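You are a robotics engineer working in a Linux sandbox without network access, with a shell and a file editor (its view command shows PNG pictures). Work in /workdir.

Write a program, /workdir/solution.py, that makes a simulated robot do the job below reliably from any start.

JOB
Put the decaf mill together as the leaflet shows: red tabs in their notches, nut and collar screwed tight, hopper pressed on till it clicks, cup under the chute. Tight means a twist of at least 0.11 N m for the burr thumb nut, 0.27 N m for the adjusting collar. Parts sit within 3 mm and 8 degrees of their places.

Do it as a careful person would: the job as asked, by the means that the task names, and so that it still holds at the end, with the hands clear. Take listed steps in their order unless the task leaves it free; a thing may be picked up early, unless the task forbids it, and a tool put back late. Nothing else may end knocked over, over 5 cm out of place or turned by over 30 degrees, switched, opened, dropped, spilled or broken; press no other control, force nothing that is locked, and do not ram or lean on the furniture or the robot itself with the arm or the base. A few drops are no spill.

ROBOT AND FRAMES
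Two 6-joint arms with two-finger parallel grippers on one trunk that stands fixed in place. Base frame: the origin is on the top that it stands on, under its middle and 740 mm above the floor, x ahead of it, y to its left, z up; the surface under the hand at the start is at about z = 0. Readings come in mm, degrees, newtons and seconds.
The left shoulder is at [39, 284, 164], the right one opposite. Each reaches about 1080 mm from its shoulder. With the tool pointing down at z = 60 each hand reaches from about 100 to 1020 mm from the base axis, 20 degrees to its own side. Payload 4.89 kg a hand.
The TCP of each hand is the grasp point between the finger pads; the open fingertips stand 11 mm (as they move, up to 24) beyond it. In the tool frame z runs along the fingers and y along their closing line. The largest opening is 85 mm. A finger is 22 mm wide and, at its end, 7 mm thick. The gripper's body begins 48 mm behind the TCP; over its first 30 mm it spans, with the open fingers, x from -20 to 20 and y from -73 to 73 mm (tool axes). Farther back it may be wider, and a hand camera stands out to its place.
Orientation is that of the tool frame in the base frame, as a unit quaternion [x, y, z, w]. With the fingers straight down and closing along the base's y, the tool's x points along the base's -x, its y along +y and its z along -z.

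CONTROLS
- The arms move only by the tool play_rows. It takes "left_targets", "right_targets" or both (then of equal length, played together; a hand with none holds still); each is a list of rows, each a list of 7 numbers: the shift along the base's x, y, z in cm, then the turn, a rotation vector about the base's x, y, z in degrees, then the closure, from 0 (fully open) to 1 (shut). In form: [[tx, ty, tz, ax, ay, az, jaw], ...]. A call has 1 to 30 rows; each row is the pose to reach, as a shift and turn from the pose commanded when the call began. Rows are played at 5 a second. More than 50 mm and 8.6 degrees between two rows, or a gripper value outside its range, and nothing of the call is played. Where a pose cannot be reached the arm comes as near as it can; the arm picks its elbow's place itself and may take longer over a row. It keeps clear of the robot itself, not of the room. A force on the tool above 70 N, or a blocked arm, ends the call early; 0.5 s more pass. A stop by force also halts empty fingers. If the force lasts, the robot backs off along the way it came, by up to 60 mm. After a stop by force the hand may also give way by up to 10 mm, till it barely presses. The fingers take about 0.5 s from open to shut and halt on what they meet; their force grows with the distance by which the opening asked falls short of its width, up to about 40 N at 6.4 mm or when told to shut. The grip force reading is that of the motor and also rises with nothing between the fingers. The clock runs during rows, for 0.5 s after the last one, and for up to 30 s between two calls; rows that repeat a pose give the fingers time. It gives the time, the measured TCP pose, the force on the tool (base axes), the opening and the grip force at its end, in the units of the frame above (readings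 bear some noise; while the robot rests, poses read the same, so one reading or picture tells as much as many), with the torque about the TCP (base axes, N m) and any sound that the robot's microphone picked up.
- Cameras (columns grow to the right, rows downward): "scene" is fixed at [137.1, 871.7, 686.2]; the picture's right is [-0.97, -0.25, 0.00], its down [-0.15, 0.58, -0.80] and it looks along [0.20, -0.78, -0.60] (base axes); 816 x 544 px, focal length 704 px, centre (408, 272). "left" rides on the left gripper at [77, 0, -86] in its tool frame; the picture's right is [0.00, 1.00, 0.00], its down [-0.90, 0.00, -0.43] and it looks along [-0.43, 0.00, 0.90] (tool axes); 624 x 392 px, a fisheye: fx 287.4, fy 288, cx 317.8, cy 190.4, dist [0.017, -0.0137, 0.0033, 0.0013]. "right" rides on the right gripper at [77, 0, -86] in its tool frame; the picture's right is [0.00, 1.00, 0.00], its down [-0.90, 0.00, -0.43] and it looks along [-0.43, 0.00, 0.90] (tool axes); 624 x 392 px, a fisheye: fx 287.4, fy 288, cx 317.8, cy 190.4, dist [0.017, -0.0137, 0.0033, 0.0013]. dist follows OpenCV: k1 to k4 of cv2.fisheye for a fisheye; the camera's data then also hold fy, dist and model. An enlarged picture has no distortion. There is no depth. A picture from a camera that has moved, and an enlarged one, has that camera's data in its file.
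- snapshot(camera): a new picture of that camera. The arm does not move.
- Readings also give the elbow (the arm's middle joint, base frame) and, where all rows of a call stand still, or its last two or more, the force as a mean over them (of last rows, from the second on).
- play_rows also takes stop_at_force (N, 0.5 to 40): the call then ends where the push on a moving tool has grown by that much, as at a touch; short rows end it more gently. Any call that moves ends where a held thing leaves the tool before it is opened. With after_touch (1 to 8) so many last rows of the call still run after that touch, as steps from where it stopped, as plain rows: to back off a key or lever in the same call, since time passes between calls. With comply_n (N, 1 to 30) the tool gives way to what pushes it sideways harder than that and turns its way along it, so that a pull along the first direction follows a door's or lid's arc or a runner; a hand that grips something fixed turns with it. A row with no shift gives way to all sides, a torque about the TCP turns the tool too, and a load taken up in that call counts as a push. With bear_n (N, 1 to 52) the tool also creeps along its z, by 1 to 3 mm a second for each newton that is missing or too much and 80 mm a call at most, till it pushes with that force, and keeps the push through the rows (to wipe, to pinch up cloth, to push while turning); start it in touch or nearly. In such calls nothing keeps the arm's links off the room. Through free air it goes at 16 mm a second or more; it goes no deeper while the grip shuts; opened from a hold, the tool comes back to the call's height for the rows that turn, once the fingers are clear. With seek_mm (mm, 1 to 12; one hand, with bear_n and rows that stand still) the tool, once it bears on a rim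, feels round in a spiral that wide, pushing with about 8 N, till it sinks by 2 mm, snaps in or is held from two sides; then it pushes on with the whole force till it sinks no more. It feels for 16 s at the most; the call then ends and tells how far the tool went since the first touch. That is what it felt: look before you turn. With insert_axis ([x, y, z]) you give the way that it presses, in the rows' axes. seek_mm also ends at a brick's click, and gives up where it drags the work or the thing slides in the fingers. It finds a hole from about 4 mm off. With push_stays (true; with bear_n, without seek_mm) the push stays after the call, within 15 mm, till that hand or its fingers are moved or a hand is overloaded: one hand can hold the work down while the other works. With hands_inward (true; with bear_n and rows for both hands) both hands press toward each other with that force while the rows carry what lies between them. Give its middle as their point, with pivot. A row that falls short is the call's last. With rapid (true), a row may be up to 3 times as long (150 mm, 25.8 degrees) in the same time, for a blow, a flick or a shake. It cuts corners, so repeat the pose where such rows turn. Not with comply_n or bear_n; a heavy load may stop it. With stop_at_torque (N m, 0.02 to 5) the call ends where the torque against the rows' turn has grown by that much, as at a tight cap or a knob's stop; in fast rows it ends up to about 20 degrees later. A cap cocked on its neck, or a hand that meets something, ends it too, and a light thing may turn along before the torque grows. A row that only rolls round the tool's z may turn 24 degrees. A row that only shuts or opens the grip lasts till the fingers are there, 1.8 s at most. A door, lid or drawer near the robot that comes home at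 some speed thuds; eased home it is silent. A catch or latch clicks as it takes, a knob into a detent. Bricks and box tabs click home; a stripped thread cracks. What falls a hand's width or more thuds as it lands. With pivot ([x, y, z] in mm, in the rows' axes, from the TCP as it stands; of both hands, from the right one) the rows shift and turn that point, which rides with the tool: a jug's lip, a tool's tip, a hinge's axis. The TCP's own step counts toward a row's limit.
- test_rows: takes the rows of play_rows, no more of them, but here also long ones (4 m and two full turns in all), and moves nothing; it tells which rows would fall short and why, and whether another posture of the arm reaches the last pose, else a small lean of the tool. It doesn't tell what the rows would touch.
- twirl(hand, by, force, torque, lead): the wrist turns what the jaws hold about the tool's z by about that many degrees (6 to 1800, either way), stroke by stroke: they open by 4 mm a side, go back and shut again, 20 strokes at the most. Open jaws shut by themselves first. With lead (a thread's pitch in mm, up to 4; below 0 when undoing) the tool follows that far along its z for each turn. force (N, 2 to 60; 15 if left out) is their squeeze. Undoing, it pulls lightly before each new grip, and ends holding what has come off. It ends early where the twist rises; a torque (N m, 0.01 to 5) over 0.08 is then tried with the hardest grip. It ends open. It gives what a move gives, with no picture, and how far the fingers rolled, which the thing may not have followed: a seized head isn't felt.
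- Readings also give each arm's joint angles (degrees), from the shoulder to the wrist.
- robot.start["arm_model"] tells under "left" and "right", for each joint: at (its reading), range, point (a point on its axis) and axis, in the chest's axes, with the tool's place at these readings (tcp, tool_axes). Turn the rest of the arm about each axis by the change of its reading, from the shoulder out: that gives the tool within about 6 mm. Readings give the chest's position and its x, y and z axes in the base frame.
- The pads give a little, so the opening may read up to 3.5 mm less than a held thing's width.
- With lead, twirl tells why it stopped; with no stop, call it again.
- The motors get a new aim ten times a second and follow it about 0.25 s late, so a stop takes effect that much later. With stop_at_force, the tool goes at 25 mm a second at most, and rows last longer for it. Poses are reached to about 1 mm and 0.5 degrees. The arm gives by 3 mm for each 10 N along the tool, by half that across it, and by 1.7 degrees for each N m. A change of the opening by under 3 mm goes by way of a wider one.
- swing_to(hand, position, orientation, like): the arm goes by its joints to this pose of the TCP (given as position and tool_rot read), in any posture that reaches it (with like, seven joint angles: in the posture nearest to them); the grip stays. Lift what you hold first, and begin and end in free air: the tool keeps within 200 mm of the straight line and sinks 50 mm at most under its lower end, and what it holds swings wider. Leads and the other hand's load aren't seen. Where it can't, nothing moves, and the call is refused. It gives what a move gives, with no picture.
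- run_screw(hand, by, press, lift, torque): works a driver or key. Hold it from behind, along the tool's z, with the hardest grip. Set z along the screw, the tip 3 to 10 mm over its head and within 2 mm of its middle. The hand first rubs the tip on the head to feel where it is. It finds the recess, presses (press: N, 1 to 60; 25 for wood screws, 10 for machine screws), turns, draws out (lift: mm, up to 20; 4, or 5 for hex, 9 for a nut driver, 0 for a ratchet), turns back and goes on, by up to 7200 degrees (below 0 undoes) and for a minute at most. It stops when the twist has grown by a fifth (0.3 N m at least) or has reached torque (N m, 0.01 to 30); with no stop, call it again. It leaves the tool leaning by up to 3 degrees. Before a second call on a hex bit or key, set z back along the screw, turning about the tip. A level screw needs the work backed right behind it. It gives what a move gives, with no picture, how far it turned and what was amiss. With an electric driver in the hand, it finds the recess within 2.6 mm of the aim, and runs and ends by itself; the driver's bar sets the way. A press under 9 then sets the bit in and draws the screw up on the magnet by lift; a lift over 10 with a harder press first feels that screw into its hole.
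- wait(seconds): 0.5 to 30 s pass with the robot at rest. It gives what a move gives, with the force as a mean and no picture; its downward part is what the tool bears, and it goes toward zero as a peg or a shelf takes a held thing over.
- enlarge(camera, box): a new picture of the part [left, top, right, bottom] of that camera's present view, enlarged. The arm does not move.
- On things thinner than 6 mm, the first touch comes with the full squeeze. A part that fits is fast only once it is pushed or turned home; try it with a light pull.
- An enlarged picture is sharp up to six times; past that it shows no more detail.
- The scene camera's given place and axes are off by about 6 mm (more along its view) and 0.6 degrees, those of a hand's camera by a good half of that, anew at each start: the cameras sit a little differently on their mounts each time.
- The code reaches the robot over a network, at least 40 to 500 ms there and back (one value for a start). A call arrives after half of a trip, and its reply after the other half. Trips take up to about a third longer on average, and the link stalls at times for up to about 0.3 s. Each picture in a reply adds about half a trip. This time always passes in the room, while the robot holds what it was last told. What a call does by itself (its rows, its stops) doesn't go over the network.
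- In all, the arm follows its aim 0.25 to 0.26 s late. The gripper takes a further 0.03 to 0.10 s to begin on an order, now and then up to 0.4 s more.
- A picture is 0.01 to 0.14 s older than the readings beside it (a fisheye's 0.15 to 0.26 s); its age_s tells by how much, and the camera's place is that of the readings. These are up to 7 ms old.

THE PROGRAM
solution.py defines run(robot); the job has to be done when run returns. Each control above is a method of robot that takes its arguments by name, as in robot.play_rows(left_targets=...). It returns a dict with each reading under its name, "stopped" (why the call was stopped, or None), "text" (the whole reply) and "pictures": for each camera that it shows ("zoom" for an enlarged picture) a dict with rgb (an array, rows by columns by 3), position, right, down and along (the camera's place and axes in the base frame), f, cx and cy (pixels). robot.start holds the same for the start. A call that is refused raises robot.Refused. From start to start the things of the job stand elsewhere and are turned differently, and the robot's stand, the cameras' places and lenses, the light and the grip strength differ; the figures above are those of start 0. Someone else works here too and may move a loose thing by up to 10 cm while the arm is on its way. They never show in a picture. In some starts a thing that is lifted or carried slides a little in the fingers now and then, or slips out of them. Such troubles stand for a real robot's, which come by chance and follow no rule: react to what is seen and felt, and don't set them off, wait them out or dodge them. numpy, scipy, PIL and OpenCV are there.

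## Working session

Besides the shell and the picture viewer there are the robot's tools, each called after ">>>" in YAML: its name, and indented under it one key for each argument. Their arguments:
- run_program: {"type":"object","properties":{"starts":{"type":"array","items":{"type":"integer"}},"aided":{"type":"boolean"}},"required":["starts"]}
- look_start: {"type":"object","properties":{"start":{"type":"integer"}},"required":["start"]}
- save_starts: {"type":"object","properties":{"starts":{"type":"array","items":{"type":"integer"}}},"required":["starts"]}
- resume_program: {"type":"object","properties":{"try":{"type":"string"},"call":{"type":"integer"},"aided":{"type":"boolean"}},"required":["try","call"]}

Start 0 reads:
clock: 0.0
left_position: [601.3, 199.0, 309.1]
left_tool_rot: [0.0, 1.0, 0.0, 0.0]
left_force: [0.4, 0.4, -1.3]
left_torque: [0.02, -0.01, -0.01]
left_finger_gap: 85.0
left_grip_force: 0.0
left_joint angles: [8.9, 10.6, 0.0, 83.9, 94.5, 90.0, 8.9]
left_elbow: [135.9, 402.2, 580.3]
right_position: [561.9, -230.7, 336.3]
right_tool_rot: [0.0, 1.0, 0.0, 0.0]
right_force: [0.3, 0.8, -0.4]
right_torque: [0.0, -0.02, -0.03]
right_finger_gap: 85.3
right_grip_force: 0.0
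right_joint angles: [6.2, 3.7, 0.0, 87.7, 91.4, 90.0, 6.2]
right_elbow: [85.8, -408.1, 587.5]
chest position: [0.1, -0.1, 163.9]
chest axes: [[1.0, 0.0, 0.0], [0.0, 1.0, 0.0], [0.0, 0.0, 1.0]]
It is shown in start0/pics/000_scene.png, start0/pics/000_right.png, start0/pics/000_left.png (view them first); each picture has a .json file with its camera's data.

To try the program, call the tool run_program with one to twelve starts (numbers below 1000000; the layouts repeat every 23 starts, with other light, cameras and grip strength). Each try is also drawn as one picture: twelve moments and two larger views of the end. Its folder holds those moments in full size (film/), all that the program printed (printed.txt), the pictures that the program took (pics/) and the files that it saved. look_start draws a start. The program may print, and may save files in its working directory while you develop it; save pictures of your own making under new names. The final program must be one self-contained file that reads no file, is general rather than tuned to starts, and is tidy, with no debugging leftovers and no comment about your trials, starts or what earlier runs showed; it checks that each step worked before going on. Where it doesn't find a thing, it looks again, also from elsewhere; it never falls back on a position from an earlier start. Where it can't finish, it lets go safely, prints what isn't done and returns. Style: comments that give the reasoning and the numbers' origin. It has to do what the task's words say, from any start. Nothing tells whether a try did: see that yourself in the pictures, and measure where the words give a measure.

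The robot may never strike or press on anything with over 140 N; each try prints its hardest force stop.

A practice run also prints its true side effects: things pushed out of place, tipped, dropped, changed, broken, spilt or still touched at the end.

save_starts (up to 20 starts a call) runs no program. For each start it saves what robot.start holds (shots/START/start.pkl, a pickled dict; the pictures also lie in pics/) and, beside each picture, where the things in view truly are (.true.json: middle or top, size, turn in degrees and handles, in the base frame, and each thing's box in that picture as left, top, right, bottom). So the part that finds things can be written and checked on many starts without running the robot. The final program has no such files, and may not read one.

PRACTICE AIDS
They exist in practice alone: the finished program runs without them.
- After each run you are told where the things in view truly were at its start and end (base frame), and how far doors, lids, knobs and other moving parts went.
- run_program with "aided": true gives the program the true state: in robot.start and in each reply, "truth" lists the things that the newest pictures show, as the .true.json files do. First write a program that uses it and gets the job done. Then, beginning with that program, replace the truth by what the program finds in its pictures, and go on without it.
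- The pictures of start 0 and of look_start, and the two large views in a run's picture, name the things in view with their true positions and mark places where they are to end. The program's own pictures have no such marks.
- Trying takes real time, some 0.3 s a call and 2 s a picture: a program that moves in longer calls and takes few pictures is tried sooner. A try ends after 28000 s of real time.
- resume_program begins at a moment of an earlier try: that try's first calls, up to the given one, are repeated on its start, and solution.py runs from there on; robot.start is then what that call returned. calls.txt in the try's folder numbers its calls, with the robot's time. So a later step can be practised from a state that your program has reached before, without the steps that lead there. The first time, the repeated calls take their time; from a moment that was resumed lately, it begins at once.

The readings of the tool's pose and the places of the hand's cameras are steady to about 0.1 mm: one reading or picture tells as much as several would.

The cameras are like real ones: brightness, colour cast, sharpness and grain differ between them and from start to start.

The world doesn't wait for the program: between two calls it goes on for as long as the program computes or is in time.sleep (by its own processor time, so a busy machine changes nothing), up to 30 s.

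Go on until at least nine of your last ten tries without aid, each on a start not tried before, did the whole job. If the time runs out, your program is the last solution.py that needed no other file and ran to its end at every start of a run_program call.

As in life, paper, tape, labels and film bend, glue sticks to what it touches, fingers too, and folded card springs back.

```bash
cd /workdir; ls -laR . | head -50; for f in start0/pics/*.json; do echo $f; cat $f; echo; done; nproc; python3 -V
```

```text
.:
total 16
drwxr-xr-x  4 agent agent 4096 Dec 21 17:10 .
drwxr-xr-x 22 root  root  4096 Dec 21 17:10 ..
drwxr-xr-x  2 agent agent 4096 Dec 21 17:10 pics
drwxr-xr-x  3 agent agent 4096 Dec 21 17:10 start0

./pics:
total 8
drwxr-xr-x 2 agent agent 4096 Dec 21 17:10 .
drwxr-xr-x 4 agent agent 4096 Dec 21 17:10 ..

./start0:
total 12
drwxr-xr-x 3 agent agent 4096 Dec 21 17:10 .
drwxr-xr-x 4 agent agent 4096 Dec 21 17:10 ..
drwxr-xr-x 2 agent agent 4096 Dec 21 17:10 pics

./start0/pics:
total 1152
drwxr-xr-x 2 agent agent   4096 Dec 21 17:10 .
drwxr-xr-x 3 agent agent   4096 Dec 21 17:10 ..
-rw-r--r-- 1 agent agent    267 Jan  1  1970 000_left.json
-rw-r--r-- 1 agent agent 315108 Jan  1  1970 000_left.png
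-rw-r--r-- 1 agent agent    267 Jan  1  1970 000_right.json
-rw-r--r-- 1 agent agent 280382 Jan  1  1970 000_right.png
-rw-r--r-- 1 agent agent    196 Jan  1  1970 000_scene.json
-rw-r--r-- 1 agent agent 559317 Jan  1  1970 000_scene.png
start0/pics/000_left.json
{"position": [524.6, 199.8, 395.1], "right": [0.0021, 1.0, 0.0001], "down": [0.9031, -0.002, 0.4294], "along": [0.4294, -0.0008, -0.9031], "f": 287.4, "cx": 317.8, "cy": 190.4, "fy": 288.0, "dist": [0.017, -0.0137, 0.0033, 0.0013], "model": "fisheye", "age_s": 0.159}
start0/pics/000_right.json
{"position": [486.3, -230.3, 422.7], "right": [0.0021, 1.0, 0.0003], "down": [0.9033, -0.002, 0.4292], "along": [0.4292, -0.0006, -0.9033], "f": 287.4, "cx": 317.8, "cy": 190.4, "fy": 288.0, "dist": [0.017, -0.0137, 0.0033, 0.0013], "model": "fisheye", "age_s": 0.22}
start0/pics/000_scene.json
{"position": [137.1, 871.7, 686.2], "right": [-0.9675, -0.2528, 0.0], "down": [-0.1508, 0.5773, -0.8025], "along": [0.2028, -0.7764, -0.5967], "f": 703.5, "cx": 408.0, "cy": 272.0, "age_s": 0.081}
2
Python 3.13.15
```

View /workdir/start0/pics/000_scene.png

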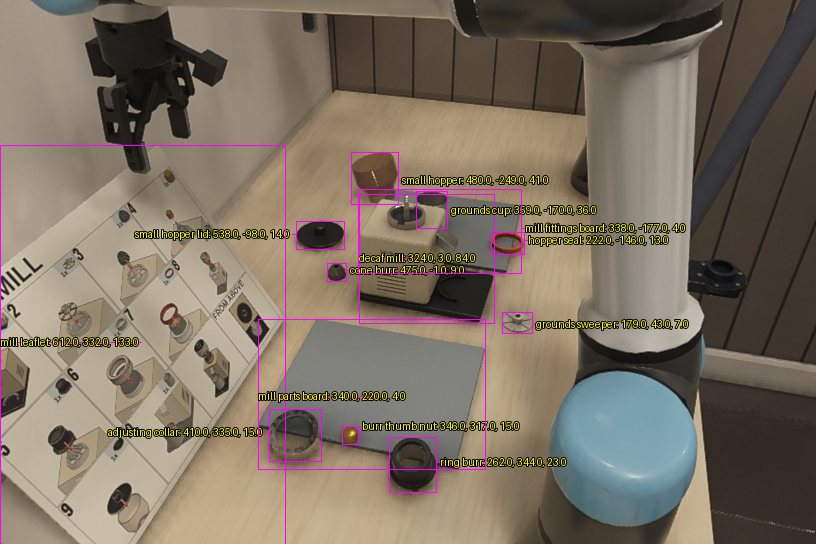

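View /workdir/start0/pics/000_left.png

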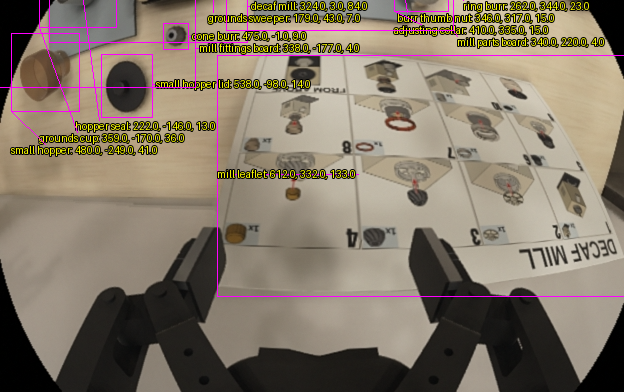

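View /workdir/start0/pics/000_right.png

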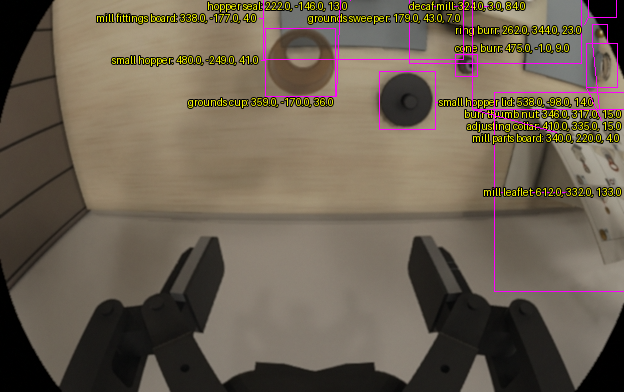

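>>> save_starts:
  starts: [0,1,2,3,4,5,6,7,8,9,10,11,12,13,14,15,16,17,18,19]

```text
shots/0: start.pkl, pics/000_scene.true.json, pics/000_right.true.json, pics/000_left.true.json
shots/1: start.pkl, pics/000_scene.true.json, pics/000_right.true.json, pics/000_left.true.json
shots/2: start.pkl, pics/000_scene.true.json, pics/000_right.true.json, pics/000_left.true.json
shots/3: start.pkl, pics/000_scene.true.json, pics/000_right.true.json, pics/000_left.true.json
shots/4: start.pkl, pics/000_scene.true.json, pics/000_right.true.json, pics/000_left.true.json
shots/5: start.pkl, pics/000_scene.true.json, pics/000_right.true.json, pics/000_left.true.json
shots/6: start.pkl, pics/000_scene.true.json, pics/000_right.true.json, pics/000_left.true.json
shots/7: start.pkl, pics/000_scene.true.json, pics/000_right.true.json, pics/000_left.true.json
shots/8: start.pkl, pics/000_scene.true.json, pics/000_right.true.json, pics/000_left.true.json
shots/9: start.pkl, pics/000_scene.true.json, pics/000_right.true.json, pics/000_left.true.json
shots/10: start.pkl, pics/000_scene.true.json, pics/000_right.true.json, pics/000_left.true.json
shots/11: start.pkl, pics/000_scene.true.json, pics/000_right.true.json, pics/000_left.true.json
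shots/12: start.pkl, pics/000_scene.true.json, pics/000_right.true.json, pics/000_left.true.json
shots/13: start.pkl, pics/000_scene.true.json, pics/000_right.true.json, pics/000_left.true.json
shots/14: start.pkl, pics/000_scene.true.json, pics/000_right.true.json, pics/000_left.true.json
shots/15: start.pkl, pics/000_scene.true.json, pics/000_right.true.json, pics/000_left.true.json
shots/16: start.pkl, pics/000_scene.true.json, pics/000_right.true.json, pics/000_left.true.json
shots/17: start.pkl, pics/000_scene.true.json, pics/000_right.true.json, pics/000_left.true.json
shots/18: start.pkl, pics/000_scene.true.json, pics/000_right.true.json, pics/000_left.true.json
shots/19: start.pkl, pics/000_scene.true.json, pics/000_right.true.json, pics/000_left.true.json
```

>>> look_start:
  start: 1

```text
clock: 0.0
left_position: [525.1, 197.7, 344.6]
left_tool_rot: [0.0, 1.0, 0.0, 0.0]
left_force: [-0.8, -0.6, 1.0]
left_torque: [0.01, 0.03, 0.0]
left_finger_gap: 85.2
left_grip_force: 0.1
left_joint angles: [10.5, 0.8, 0.0, 89.6, 90.3, 90.0, 10.5]
left_elbow: [64.6, 411.9, 588.1]
right_position: [513.0, -227.7, 337.7]
right_tool_rot: [0.0, 1.0, 0.0, 0.0]
right_force: [0.2, 0.8, -0.4]
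right_torque: [0.02, -0.02, 0.02]
right_finger_gap: 85.3
right_grip_force: 0.1
right_joint angles: [7.2, -2.5, 0.0, 93.8, 91.3, 90.0, 7.2]
right_elbow: [41.4, -413.7, 590.9]
chest position: [0.1, -0.1, 164.1]
chest axes: [[1.0, 0.0, 0.0], [0.0, 1.0, 0.0], [0.0, 0.0, 1.0]]
pictures: runs/002_start1/pics/000_scene.png, runs/002_start1/pics/000_right.png, runs/002_start1/pics/000_left.png
```

```bash
cd /workdir; ls shots/0 shots/0/pics; cat shots/0/pics/000_scene.true.json; python3 -c "
import pickle
d=pickle.load(open('shots/0/start.pkl','rb'))
for k,v in d.items():
    if k=='pictures':
        for c,p in v.items(): print(c,{a:(b if a!='rgb' else b.shape) for a,b in p.items()})
    else: print(k,':',v)
"
```

```text
shots/0:
pics
start.pkl

shots/0/pics:
000_left.json
000_left.png
000_left.true.json
000_right.json
000_right.png
000_right.true.json
000_scene.json
000_scene.png
000_scene.true.json
{"time_s": 0.0, "things": [{"name": "decaf mill", "centre": [324.0, 3.0, 84.0], "size": [110.0, 188.0, 167.0], "yaw": -92.0, "tilt": 0, "foot_top_z": [0.0, 167.0], "box": [359, 194, 494, 323]}, {"name": "grounds sweeper", "centre": [179.0, 43.0, 7.0], "size": [42.0, 40.0, 14.0], "yaw": 26.0, "tilt": 0, "foot_top_z": [0.0, 14.0], "box": [502, 312, 532, 333]}, {"name": "cone burr", "centre": [475.0, -1.0, 9.0], "size": [29.0, 29.0, 18.0], "yaw": 179.0, "tilt": 0, "foot_top_z": [0.0, 18.0], "box": [327, 263, 346, 281]}, {"name": "ring burr", "centre": [262.0, 344.0, 23.0], "size": [55.0, 53.0, 36.0], "yaw": -69.0, "tilt": 11, "foot_top_z": [-2.0, 47.0], "box": [389, 437, 436, 492]}, {"name": "hopper seal", "centre": [222.0, -146.0, 13.0], "size": [53.0, 53.0, 9.0], "yaw": 176.0, "tilt": 0, "foot_top_z": [8.0, 17.0], "box": [491, 232, 524, 254]}, {"name": "small hopper lid", "centre":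 [538.0, -98.0, 14.0], "size": [82.0, 82.0, 27.0], "yaw": -64.0, "tilt": 0, "foot_top_z": [0.0, 27.0], "box": [296, 221, 344, 249]}, {"name": "grounds cup", "centre": [359.0, -170.0, 36.0], "size": [54.0, 54.0, 55.0], "yaw": 172.0, "tilt": 0, "foot_top_z": [8.0, 63.0], "box": [416, 191, 447, 228]}, {"name": "burr thumb nut", "centre": [346.0, 317.0, 15.0], "size": [18.0, 18.0, 14.0], "yaw": -89.0, "tilt": 0, "foot_top_z": [8.0, 23.0], "box": [342, 426, 358, 444]}, {"name": "adjusting collar", "centre": [410.0, 335.0, 15.0], "size": [59.0, 59.0, 18.0], "yaw": -180.0, "tilt": 12, "foot_top_z": [0.0, 30.0], "box": [269, 409, 321, 461]}, {"name": "small hopper", "centre": [480.0, -249.0, 41.0], "size": [77.0, 77.0, 72.0], "yaw": -48.0, "tilt": 14, "foot_top_z": [-7.0, 89.0], "box": [351, 152, 398, 204]}, {"name": "mill leaflet", "centre": [612.0, 332.0, 133.0], "size": [420.0, 193.0, 265.0], "yaw": -91.0, "tilt": 0, "foot_top_z": [0.0, 265.0], "box": [0, 145, 285, 544]}, {"name": "mill parts board", "centre": [340.0, 220.0, 4.0], "size": [210.0, 250.0, 8.0], "yaw": -90.0, "tilt": 0, "foot_top_z": [0.0, 8.0], "box": [258, 319, 485, 469]}, {"name": "mill fittings board", "centre": [338.0, -177.0, 4.0], "size": [210.0, 250.0, 8.0], "yaw": -89.0, "tilt": 0, "foot_top_z": [0.0, 8.0], "box": [358, 189, 521, 273]}]}stopped : None
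text : clock: 0.0
left_position: [601.3, 199.0, 309.1]
left_tool_rot: [0.0, 1.0, 0.0, 0.0]
left_force: [0.4, 0.4, -1.3]
left_torque: [0.02, -0.01, -0.01]
left_finger_gap: 85.0
left_grip_force: 0.0
left_joint angles: [8.9, 10.6, 0.0, 83.9, 94.5, 90.0, 8.9]
left_elbow: [135.9, 402.2, 580.3]
right_position: [561.9, -230.7, 336.3]
right_tool_rot: [0.0, 1.0, 0.0, 0.0]
right_force: [0.3, 0.8, -0.4]
right_torque: [0.0, -0.02, -0.03]
right_finger_gap: 85.3
right_grip_force: 0.0
right_joint angles: [6.2, 3.7, 0.0, 87.7, 91.4, 90.0, 6.2]
right_elbow: [85.8, -408.1, 587.5]
chest position: [0.1, -0.1, 163.9]
chest axes: [[1.0, 0.0, 0.0], [0.0, 1.0, 0.0], [0.0, 0.0, 1.0]]
clock : 0.0
left_position : [601.3, 199.0, 309.1]
left_tool_rot : [0.0, 1.0, 0.0, 0.0]
left_force : [0.4, 0.4, -1.3]
left_torque : [0.02, -0.01, -0.01]
left_finger_gap : 85.0
left_grip_force : 0.0
left_joint angles : [8.9, 10.6, 0.0, 83.9, 94.5, 90.0, 8.9]
left_elbow : [135.9, 402.2, 580.3]
right_position : [561.9, -230.7, 336.3]
right_tool_rot : [0.0, 1.0, 0.0, 0.0]
right_force : [0.3, 0.8, -0.4]
right_torque : [0.0, -0.02, -0.03]
right_finger_gap : 85.3
right_grip_force : 0.0
right_joint angles : [6.2, 3.7, 0.0, 87.7, 91.4, 90.0, 6.2]
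right_elbow : [85.8, -408.1, 587.5]
chest position : [0.1, -0.1, 163.9]
chest axes : [[1.0, 0.0, 0.0], [0.0, 1.0, 0.0], [0.0, 0.0, 1.0]]
scene {'position': array([137.1, 871.7, 686.2]), 'right': array([-0.9675, -0.2528,  0.    ]), 'down': array([-0.1508,  0.5773, -0.8025]), 'along': array([ 0.2028, -0.7764, -0.5967]), 'f': 703.5, 'cx': 408.0, 'cy': 272.0, 'age_s': 0.081, 'rgb': (544, 816, 3)}
right {'position': array([ 486.3, -230.3,  422.7]), 'right': array([2.1e-03, 1.0e+00, 3.0e-04]), 'down': array([ 0.9033, -0.002 ,  0.4292]), 'along': array([ 4.292e-01, -6.000e-04, -9.033e-01]), 'f': 287.4, 'cx': 317.8, 'cy': 190.4, 'fy': 288.0, 'dist': array([ 0.017 , -0.0137,  0.0033,  0.0013]), 'model': 'fisheye', 'age_s': 0.22, 'rgb': (392, 624, 3)}
left {'position': array([524.6, 199.8, 395.1]), 'right': array([2.1e-03, 1.0e+00, 1.0e-04]), 'down': array([ 0.9031, -0.002 ,  0.4294]), 'along': array([ 4.294e-01, -8.000e-04, -9.031e-01]), 'f': 287.4, 'cx': 317.8, 'cy': 190.4, 'fy': 288.0, 'dist': array([ 0.017 , -0.0137,  0.0033,  0.0013]), 'model': 'fisheye', 'age_s': 0.159, 'rgb': (392, 624, 3)}
arm_model : {'left': {'at': [8.95, 10.63, 0.0, 83.87, 94.5, 90.0, 8.95], 'range': [[-170.0, 170.0], [-95.0, 112.0], [0.0, 0.0], [2.0, 164.0], [-66.0, 273.0], [-170.0, 170.0], [-175.0, 175.0]], 'point': [[60.0, 420.0, 0.0], [38.5, 283.7, 0.0], [38.5, 283.7, 0.0], [136.4, 400.9, 417.7], [522.4, 340.1, 387.0], [502.6, 214.7, 387.0], [601.4, 199.1, 287.0]], 'axis': [[0.0, 0.0, -1.0], [0.1555, 0.9878, 0.0], [0.0, 0.0, 0.0], [0.1555, 0.9878, 0.0], [-0.1555, -0.9878, 0.0], [0.9878, -0.1555, 0.0], [0.0, 0.0001, 1.0]], 'slides': [False, False, False, False, False, False, False], 'tcp': [601.4, 199.1, 144.9], 'tool_axes': [[-1.0, 0.0, 0.0], [0.0, 1.0, -0.0001], [0.0, -0.0001, -1.0]]}, 'right': {'at':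 [6.18, 3.72, 0.0, 87.71, 91.42, 90.0, 6.18], 'range': [[-170.0, 170.0], [-95.0, 112.0], [0.0, 0.0], [2.0, 164.0], [-66.0, 273.0], [-170.0, 170.0], [-175.0, 175.0]], 'point': [[60.0, -420.0, 0.0], [45.1, -282.8, 0.0], [45.1, -282.8, 0.0], [86.6, -410.1, 424.1], [476.2, -367.9, 414.4], [462.5, -241.6, 414.4], [562.0, -230.8, 314.4]], 'axis': [[0.0, 0.0, 1.0], [-0.1077, 0.9942, 0.0], [0.0, 0.0, 0.0], [-0.1077, 0.9942, 0.0], [0.1077, -0.9942, 0.0], [-0.9942, -0.1077, 0.0001], [-0.0001, 0.0, -1.0]], 'slides': [False, False, False, False, False, False, False], 'tcp': [561.9, -230.8, 172.3], 'tool_axes': [[-1.0, 0.0, 0.0001], [0.0, 1.0, 0.0], [-0.0001, 0.0, -1.0]]}}
```

View /workdir/runs/002_start1/pics/000_scene.png

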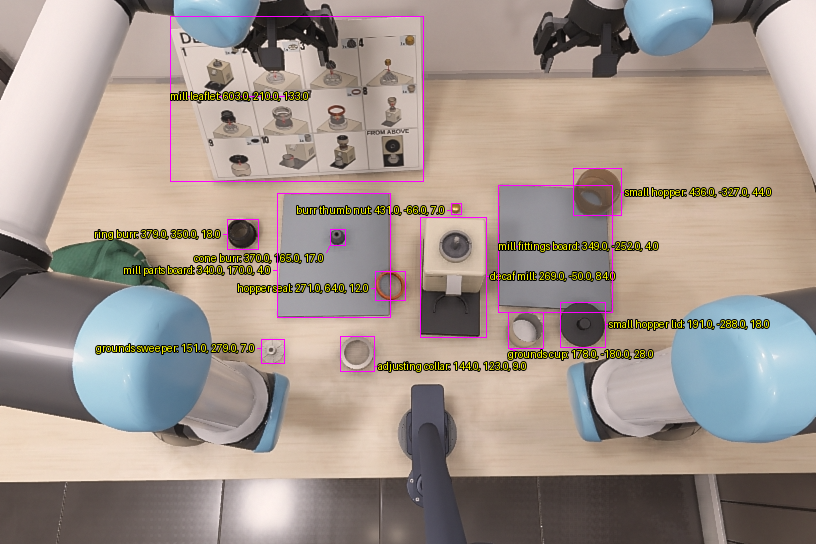

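>>> save_starts:
  starts: [20,21,22]

```text
shots/20: start.pkl, pics/000_scene.true.json, pics/000_right.true.json, pics/000_left.true.json
shots/21: start.pkl, pics/000_scene.true.json, pics/000_right.true.json, pics/000_left.true.json
shots/22: start.pkl, pics/000_scene.true.json, pics/000_right.true.json, pics/000_left.true.json
```

```bash
cd /workdir; mkdir -p dev view; cat > dev/sheet.py <<'E'
import pickle,json,numpy as np,cv2
for k in range(0,23,6):
    ims=[]
    for s in range(k,k+6):
        if s<23:
            d=pickle.load(open(f'shots/{s}/start.pkl','rb'))
            im=d['pictures']['scene']['rgb'][:,:,::-1].copy()
            im=cv2.resize(im,(816,544))
            cv2.putText(im,str(s),(5,25),0,1,(0,0,255),2)
        else: im=np.zeros((544,816,3),np.uint8)
        ims.append(im)
    cv2.imwrite(f'view/sheet{k//6}.jpg',np.vstack([np.hstack(ims[i:i+2]) for i in (0,2,4)]))
for s in range(23):
    d=pickle.load(open(f'shots/{s}/start.pkl','rb'))
    p=d['pictures']['scene']
    print(s,p['position'],p['along'],p['f'],p['rgb'].shape,d['left_position'],d['right_position'],d['chest position'],d['pictures']['left']['f'], d['pictures']['left']['rgb'].shape)
E
python3 dev/sheet.py
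python3 - <<'E'
import json,collections
T=collections.defaultdict(dict)
for s in range(23):
    for c in ('scene','left','right'):
        for t in json.load(open(f'/workdir/shots/{s}/pics/000_{c}.true.json'))['things']:
            T[t['name']][s]=t
for n in T:
    print(n)
    print('  '+' | '.join(f"{s}:{[int(v) for v in t['centre']]} y{t['yaw']:.0f} t{t['tilt']}" for s,t in sorted(T[n].items())))
    print('  sizes',set(tuple(t['size']) for t in T[n].values()))
E
```

```text
0 [137.1 871.7 686.2] [ 0.2028 -0.7764 -0.5967] 703.5 (544, 816, 3) [601.3, 199.0, 309.1] [561.9, -230.7, 336.3] [0.1, -0.1, 163.9] 287.4 (392, 624, 3)
1 [ -50.3   30.2 1084.5] [ 0.3216 -0.0022 -0.9469] 597.6 (544, 816, 3) [525.1, 197.7, 344.6] [513.0, -227.7, 337.7] [0.1, -0.1, 164.1] 287.4 (392, 624, 3)
2 [ -34.9 -208.  1138.7] [ 0.3654  0.1544 -0.918 ] 747.3 (544, 816, 3) [471.8, 54.5, 401.4] [493.8, -266.1, 304.1] [0.1, -0.1, 163.9] 287.4 (392, 624, 3)
3 [  8.  763.7 664.1] [ 0.4081 -0.7269 -0.5524] 747.3 (544, 816, 3) [534.2, 171.3, 319.3] [547.9, -276.3, 342.3] [-0.1, -0.0, 163.8] 287.4 (392, 624, 3)
4 [ 32.5 793.9 725.8] [ 0.4164 -0.6627 -0.6224] 747.3 (544, 816, 3) [478.2, 293.6, 399.6] [524.2, -199.6, 346.9] [-0.1, -0.0, 164.2] 287.4 (392, 624, 3)
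5 [ -29.9  134.3 1106.8] [ 0.3897 -0.0424 -0.92  ] 747.3 (544, 816, 3) [539.1, 331.9, 299.7] [469.0, -72.1, 398.1] [0.1, -0.1, 164.0] 287.4 (392, 624, 3)
6 [-102.    -1.5  832.7] [ 0.3618 -0.009  -0.9322] 370.2 (544, 816, 3) [564.4, 342.7, 338.3] [542.0, -144.9, 299.2] [0.0, 0.0, 163.9] 287.4 (392, 624, 3)
7 [-2.9700e+01  2.0000e-01  1.1587e+03] [ 0.2675  0.044  -0.9625] 581.5 (544, 816, 3) [494.6, 264.6, 397.9] [542.3, -144.9, 363.3] [-0.1, 0.1, 164.0] 287.4 (392, 624, 3)
8 [ -41.    66.4 1130.1] [ 0.2257  0.0202 -0.974 ] 509.8 (544, 816, 3) [505.7, 317.5, 351.6] [535.5, -167.1, 376.6] [0.0, -0.1, 164.0] 287.4 (392, 624, 3)
9 [   5.3  -94.8 1082.8] [ 0.3401  0.1164 -0.9332] 493.3 (544, 816, 3) [650.3, 341.1, 322.7] [459.4, -120.8, 383.6] [-0.1, -0.0, 164.1] 287.4 (392, 624, 3)
10 [115.1 743.5 771.4] [ 0.3153 -0.6469 -0.6944] 640.1 (544, 816, 3) [456.6, 129.9, 393.5] [520.2, -210.3, 304.4] [-0.2, 0.2, 164.0] 287.4 (392, 624, 3)
11 [  52.4  166.2 1133.8] [ 0.2601 -0.0981 -0.9606] 621.2 (544, 816, 3) [552.7, 323.3, 371.6] [530.6, -182.1, 336.0] [-0.1, 0.1, 164.0] 287.4 (392, 624, 3)
12 [-96.7   7.6 837.1] [ 0.4259  0.0509 -0.9033] 346.4 (544, 816, 3) [550.3, 402.9, 346.7] [538.1, -158.7, 368.5] [0.0, -0.1, 164.0] 287.4 (392, 624, 3)
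13 [ -53.   143.1 1110.9] [ 0.324  -0.0614 -0.9441] 605.9 (544, 816, 3) [489.4, 274.5, 337.9] [541.3, -147.5, 326.2] [0.0, 0.1, 163.8] 287.4 (392, 624, 3)
14 [ 41.9 889.2 567.5] [ 0.3876 -0.8105 -0.4392] 725.0 (544, 816, 3) [519.2, 212.1, 328.2] [542.2, -144.2, 298.6] [-0.0, -0.0, 164.0] 287.4 (392, 624, 3)
15 [ -63.1  -85.3 1143.5] [ 0.329   0.1428 -0.9335] 436.0 (544, 816, 3) [584.0, 462.7, 399.9] [546.5, -126.8, 328.1] [-0.1, -0.0, 164.0] 287.4 (392, 624, 3)
16 [-88.4 775.7 549.1] [ 0.5837 -0.6856 -0.435 ] 663.5 (544, 816, 3) [504.8, 245.0, 324.4] [535.6, -283.5, 388.6] [-0.0, -0.0, 163.9] 287.4 (392, 624, 3)
17 [-786.2 1661.2 1269.6] [ 0.4627 -0.7406 -0.4873] 747.3 (544, 816, 3) [553.8, 296.8, 343.0] [526.3, -194.1, 383.5] [-0.1, -0.1, 164.0] 287.4 (392, 624, 3)
18 [-133.1 1075.   877.9] [ 0.3112 -0.7391 -0.5975] 747.3 (544, 816, 3) [591.8, 342.7, 361.8] [549.4, -112.5, 332.3] [0.0, 0.0, 164.0] 287.4 (392, 624, 3)
19 [ -94.5   26.3 1119.9] [ 0.3514  0.049  -0.9349] 618.8 (544, 816, 3) [560.1, 273.3, 310.8] [532.7, -176.2, 355.7] [-0.0, -0.1, 164.0] 287.4 (392, 624, 3)
20 [-321.9 -473.1  752.6] [ 0.574   0.5799 -0.5782] 630.5 (544, 816, 3) [578.2, 452.9, 377.4] [555.8, -73.8, 380.8] [-0.2, 0.1, 164.1] 287.4 (392, 624, 3)
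21 [-88.7 876.2 712.5] [ 0.3474 -0.7722 -0.532 ] 725.6 (544, 816, 3) [527.4, 191.2, 400.3] [669.5, -352.0, 303.9] [-0.1, -0.0, 163.9] 287.4 (392, 624, 3)
22 [166.3 860.2 679.1] [ 0.2208 -0.7478 -0.6261] 568.3 (544, 816, 3) [489.2, 274.7, 341.5] [464.3, -99.2, 355.8] [0.0, 0.0, 164.0] 287.4 (392, 624, 3)
decaf mill
  0:[324, 3, 84] y-92 t0 | 1:[269, -50, 84] y-93 t0 | 2:[345, -38, 84] y-92 t0 | 3:[308, -30, 84] y-88 t0 | 4:[531, -10, 84] y97 t0 | 5:[340, 10, 84] y-90 t0 | 6:[207, 10, 84] y-100 t0 | 7:[340, 10, 84] y-90 t0 | 8:[240, 10, 84] y-90 t0 | 9:[331, 19, 84] y-94 t0 | 10:[340, -22, 84] y-87 t0 | 11:[328, -43, 84] y-88 t0 | 12:[274, -3, 84] y97 t0 | 13:[460, -66, 84] y88 t0 | 14:[350, 0, 84] y-102 t0 | 15:[289, 46, 84] y-90 t0 | 16:[337, -44, 84] y-84 t0 | 17:[286, 1, 84] y-100 t0 | 18:[331, 29, 84] y-81 t0 | 19:[300, 48, 84] y93 t0 | 20:[336, 5, 84] y-91 t0 | 21:[340, 10, 84] y-90 t0 | 22:[345, 47, 84] y-89 t0
  sizes {(110.0, 188.0, 167.0)}
grounds sweeper
  0:[179, 43, 7] y26 t0 | 1:[151, 279, 7] y-114 t0 | 2:[398, 263, 15] y-126 t0 | 3:[230, 97, 15] y-24 t0 | 4:[289, 61, 7] y-2 t0 | 5:[208, 170, 13] y-170 t18 | 6:[59, 275, 7] y22 t0 | 7:[268, 100, 15] y93 t0 | 8:[76, 90, 7] y41 t0 | 9:[210, -118, 14] y-169 t20 | 10:[198, -36, 7] y-90 t0 | 11:[468, -27, 7] y-102 t0 | 12:[149, 299, 15] y141 t0 | 13:[138, -189, 7] y80 t0 | 14:[141, 50, 7] y11 t0 | 15:[312, 159, 13] y19 t18 | 16:[123, -19, 7] y-52 t0 | 17:[95, -44, 7] y24 t0 | 18:[425, 338, 12] y-149 t14 | 19:[197, 306, 15] y92 t0 | 20:[238, 108, 13] y93 t18 | 21:[330, 269, 15] y89 t0 | 22:[409, 339, 15] y98 t0
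  sizes {(42.0, 40.0, 14.0)}
cone burr
  0:[475, -1, 9] y179 t0 | 1:[370, 165, 17] y51 t0 | 2:[146, 75, 9] y-5 t0 | 3:[447, -27, 9] y-108 t0 | 4:[389, 290, 17] y-31 t0 | 5:[418, 116, 15] y-14 t29 | 6:[352, 241, 17] y-143 t0 | 7:[142, 222, 9] y155 t0 | 8:[42, 172, 9] y25 t0 | 9:[278, 182, 17] y-7 t0 | 10:[394, 286, 14] y139 t21 | 11:[287, 137, 17] y-18 t0 | 12:[252, 199, 17] y-77 t0 | 13:[424, 251, 17] y-40 t0 | 14:[323, 204, 17] y83 t0 | 15:[387, 355, 17] y46 t0 | 16:[348, 177, 17] y28 t0 | 17:[266, 338, 13] y-149 t18 | 18:[245, 236, 17] y162 t0 | 19:[136, 288, 17] y162 t0 | 20:[228, 320, 17] y-60 t0 | 21:[446, 126, 17] y-37 t0 | 22:[394, 155, 14] y-114 t20
  sizes {(29.0, 29.0, 18.0)}
ring burr
  0:[262, 344, 23] y-69 t11 | 1:[379, 350, 18] y-88 t0 | 2:[173, 2, 18] y61 t0 | 3:[360, 83, 26] y5 t0 | 4:[406, 143, 26] y94 t0 | 5:[293, 290, 26] y-89 t0 | 6:[129, 130, 26] y90 t0 | 7:[346, 144, 26] y-169 t0 | 8:[93, 270, 22] y7 t10 | 9:[279, 350, 22] y113 t9 | 10:[225, 326, 18] y-111 t0 | 11:[356, 187, 26] y-16 t0 | 12:[12, 208, 18] y78 t0 | 13:[333, 323, 18] y-97 t0 | 14:[295, 263, 26] y-176 t0 | 15:[49, 282, 18] y90 t0 | 16:[319, 356, 18] y-130 t0 | 17:[107, 155, 24] y114 t21 | 18:[214, 336, 22] y-133 t13 | 19:[342, 283, 26] y51 t0 | 20:[186, 13, 18] y-156 t0 | 21:[194, 338, 19] y-129 t3 | 22:[228, 335, 26] y-131 t0
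  sizes {(55.0, 53.0, 36.0)}
hopper seal
  0:[222, -146, 13] y176 t0 | 1:[271, 64, 12] y142 t18 | 2:[267, -376, 9] y-5 t10 | 3:[500, -126, 5] y90 t0 | 4:[477, -138, 10] y-66 t12 | 5:[191, 6, 5] y49 t0 | 6:[380, -91, 9] y-115 t9 | 7:[196, -280, 9] y6 t10 | 8:[123, -103, 13] y90 t0 | 9:[182, -9, 5] y-74 t0 | 10:[411, -305, 13] y95 t0 | 11:[166, -63, 5] y-92 t0 | 12:[138, -125, 13] y-87 t0 | 13:[166, 0, 5] y55 t0 | 14:[314, -130, 13] y-35 t0 | 15:[89, -84, 5] y-118 t0 | 16:[411, -343, 13] y41 t0 | 17:[103, -154, 10] y24 t12 | 18:[455, -155, 13] y179 t0 | 19:[263, -167, 13] y86 t0 | 20:[162, 140, 5] y80 t0 | 21:[332, -134, 13] y-98 t0 | 22:[433, -253, 13] y111 t0
  sizes {(53.0, 53.0, 9.0)}
small hopper lid
  0:[538, -98, 14] y-64 t0 | 1:[191, -288, 18] y-65 t7 | 2:[224, -160, 22] y-1 t0 | 3:[267, -360, 21] y104 t13 | 4:[293, -356, 14] y-34 t0 | 5:[246, -252, 22] y-39 t0 | 6:[105, -252, 20] y-79 t11 | 7:[296, -299, 22] y76 t0 | 8:[128, -245, 22] y32 t0 | 9:[297, -109, 22] y98 t0 | 10:[219, -389, 18] y76 t7 | 11:[276, -366, 20] y122 t11 | 12:[121, -255, 20] y42 t12 | 13:[356, -255, 22] y-101 t0 | 14:[157, -158, 14] y135 t0 | 15:[322, -95, 22] y-10 t0 | 16:[295, -195, 22] y65 t0 | 17:[168, -253, 22] y-176 t0 | 18:[216, -271, 21] y-40 t13 | 19:[125, -22, 18] y104 t8 | 20:[170, -242, 18] y71 t7 | 21:[295, -295, 22] y-162 t0 | 22:[317, -241, 22] y-113 t0
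  sizes {(82.0, 82.0, 27.0)}
grounds cup
  0:[359, -170, 36] y172 t0 | 1:[178, -180, 28] y-23 t0 | 2:[322, -170, 36] y112 t0 | 3:[155, -185, 28] y103 t0 | 4:[299, -41, 28] y15 t0 | 5:[495, -16, 28] y-67 t0 | 6:[217, -137, 36] y144 t0 | 7:[497, -36, 28] y38 t0 | 8:[257, -166, 36] y153 t0 | 9:[202, -288, 33] y-164 t15 | 10:[486, -167, 32] y45 t11 | 11:[232, 69, 36] y-21 t0 | 12:[292, -171, 36] y-109 t0 | 13:[177, -98, 28] y175 t0 | 14:[310, -226, 36] y73 t0 | 15:[439, -91, 32] y176 t12 | 16:[376, 98, 36] y-92 t0 | 17:[186, -357, 28] y-153 t0 | 18:[133, -116, 28] y-172 t0 | 19:[122, -206, 36] y118 t0 | 20:[451, -167, 36] y-94 t0 | 21:[114, -65, 28] y89 t0 | 22:[361, -98, 36] y-15 t0
  sizes {(54.0, 54.0, 55.0)}
burr thumb nut
  0:[346, 317, 15] y-89 t0 | 1:[431, -66, 7] y-26 t0 | 2:[368, 184, 15] y164 t0 | 3:[443, -96, 7] y44 t0 | 4:[227, -83, 7] y14 t0 | 5:[255, 233, 15] y-8 t0 | 6:[211, 300, 15] y26 t0 | 7:[144, 288, 7] y-168 t0 | 8:[179, 145, 15] y-14 t0 | 9:[459, 127, 15] y-114 t0 | 10:[185, -168, 7] y116 t180 | 11:[323, 303, 7] y58 t180 | 12:[102, 53, 7] y66 t0 | 13:[383, 32, 7] y-2 t0 | 14:[307, 101, 7] y-101 t0 | 15:[464, 49, 7] y-49 t0 | 16:[184, 319, 7] y-35 t0 | 17:[307, 206, 15] y-86 t0 | 18:[306, 127, 15] y110 t0 | 20:[404, 365, 7] y-24 t0 | 21:[402, 398, 7] y128 t0 | 22:[438, 233, 15] y75 t0
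  sizes {(18.0, 18.0, 14.0)}
adjusting collar
  0:[410, 335, 15] y-180 t12 | 1:[144, 123, 9] y47 t0 | 2:[288, 216, 17] y63 t0 | 3:[333, 208, 17] y142 t0 | 4:[265, 158, 17] y-133 t0 | 5:[441, 227, 17] y-12 t0 | 6:[251, 231, 17] y6 t0 | 7:[243, 378, 9] y92 t0 | 8:[309, 162, 17] y-49 t0 | 9:[154, 208, 9] y166 t0 | 10:[116, 160, 9] y61 t0 | 11:[155, 166, 9] y33 t0 | 12:[247, 315, 17] y-75 t0 | 13:[291, 114, 17] y-28 t0 | 14:[391, 260, 17] y-94 t0 | 15:[101, 148, 9] y76 t0 | 16:[211, 87, 15] y69 t11 | 17:[173, 295, 17] y83 t0 | 18:[428, 170, 17] y-139 t0 | 19:[84, 104, 9] y-54 t0 | 20:[302, 243, 17] y111 t0 | 21:[186, 45, 9] y64 t0 | 22:[239, 435, 9] y-75 t0
  sizes {(59.0, 59.0, 18.0)}
small hopper
  0:[480, -249, 41] y-48 t14 | 1:[436, -327, 44] y-74 t0 | 2:[441, -160, 44] y-83 t0 | 3:[435, -299, 44] y-132 t0 | 4:[427, -287, 44] y-53 t0 | 5:[456, -295, 44] y101 t0 | 6:[260, -258, 44] y-170 t0 | 7:[450, -239, 44] y38 t0 | 8:[388, -251, 40] y-149 t10 | 9:[407, -294, 44] y-61 t0 | 10:[374, -202, 44] y-58 t0 | 11:[461, -172, 44] y55 t0 | 12:[328, -314, 41] y155 t14 | 13:[551, -316, 36] y144 t0 | 14:[153, -36, 36] y-94 t0 | 15:[313, -216, 44] y-174 t0 | 16:[495, -4, 36] y-91 t0 | 17:[366, -297, 42] y-149 t17 | 18:[342, -189, 44] y-154 t0 | 19:[338, -329, 36] y-172 t0 | 20:[326, -221, 44] y-88 t0 | 21:[517, 1, 36] y48 t0 | 22:[178, 2, 36] y89 t0
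  sizes {(77.0, 77.0, 72.0)}
mill leaflet
  0:[612, 332, 133] y-91 t0 | 1:[603, 210, 133] y-87 t0 | 2:[598, 256, 133] y-94 t0 | 3:[594, 215, 133] y-87 t0 | 4:[594, 360, 133] y-90 t0 | 5:[604, 289, 133] y-90 t0 | 6:[510, 256, 133] y-89 t0 | 7:[612, 345, 133] y-90 t0 | 8:[510, 338, 133] y-88 t0 | 9:[602, 327, 133] y-90 t0 | 10:[612, 272, 133] y-92 t0 | 11:[600, 258, 133] y-88 t0 | 12:[518, 268, 133] y-90 t0 | 13:[614, 218, 133] y-91 t0 | 14:[601, 329, 133] y-90 t0 | 15:[551, 325, 133] y-91 t0 | 16:[603, 271, 133] y-91 t0 | 17:[512, 297, 133] y-88 t0 | 18:[589, 282, 133] y-88 t0 | 19:[507, 375, 133] y-93 t0 | 20:[621, 323, 133] y-90 t0 | 21:[583, 319, 133] y-89 t0 | 22:[596, 329, 133] y-93 t0
  sizes {(420.0, 193.0, 265.0)}
mill parts board
  0:[340, 220, 4] y-90 t0 | 1:[340, 170, 4] y-90 t0 | 2:[340, 170, 4] y-90 t0 | 3:[344, 176, 4] y-92 t0 | 4:[345, 226, 4] y-91 t0 | 5:[338, 223, 4] y-88 t0 | 7:[339, 204, 4] y-90 t0 | 8:[240, 220, 4] y-90 t0 | 10:[340, 170, 4] y-90 t0 | 13:[331, 172, 4] y-88 t0 | 14:[340, 220, 4] y-90 t0 | 16:[339, 172, 4] y-88 t0 | 19:[240, 270, 4] y-90 t0 | 21:[340, 220, 4] y-90 t0 | 22:[340, 270, 4] y-90 t0
  sizes {(210.0, 250.0, 8.0)}
mill fittings board
  0:[338, -177, 4] y-89 t0 | 1:[349, -252, 4] y-94 t0 | 2:[340, -250, 4] y-90 t0 | 3:[340, -250, 4] y-90 t0 | 4:[340, -204, 4] y-89 t0 | 5:[348, -203, 4] y-95 t0 | 6:[240, -200, 4] y-90 t0 | 7:[340, -200, 4] y-90 t0 | 9:[340, -200, 4] y-90 t0 | 10:[340, -250, 4] y-90 t0 | 11:[340, -250, 4] y-90 t0 | 13:[333, -259, 4] y-92 t0 | 14:[340, -200, 4] y-90 t0 | 15:[293, -150, 4] y-90 t0 | 16:[337, -247, 4] y-94 t0 | 18:[344, -193, 4] y-90 t0 | 22:[340, -150, 4] y-90 t0
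  sizes {(210.0, 250.0, 8.0)}
```

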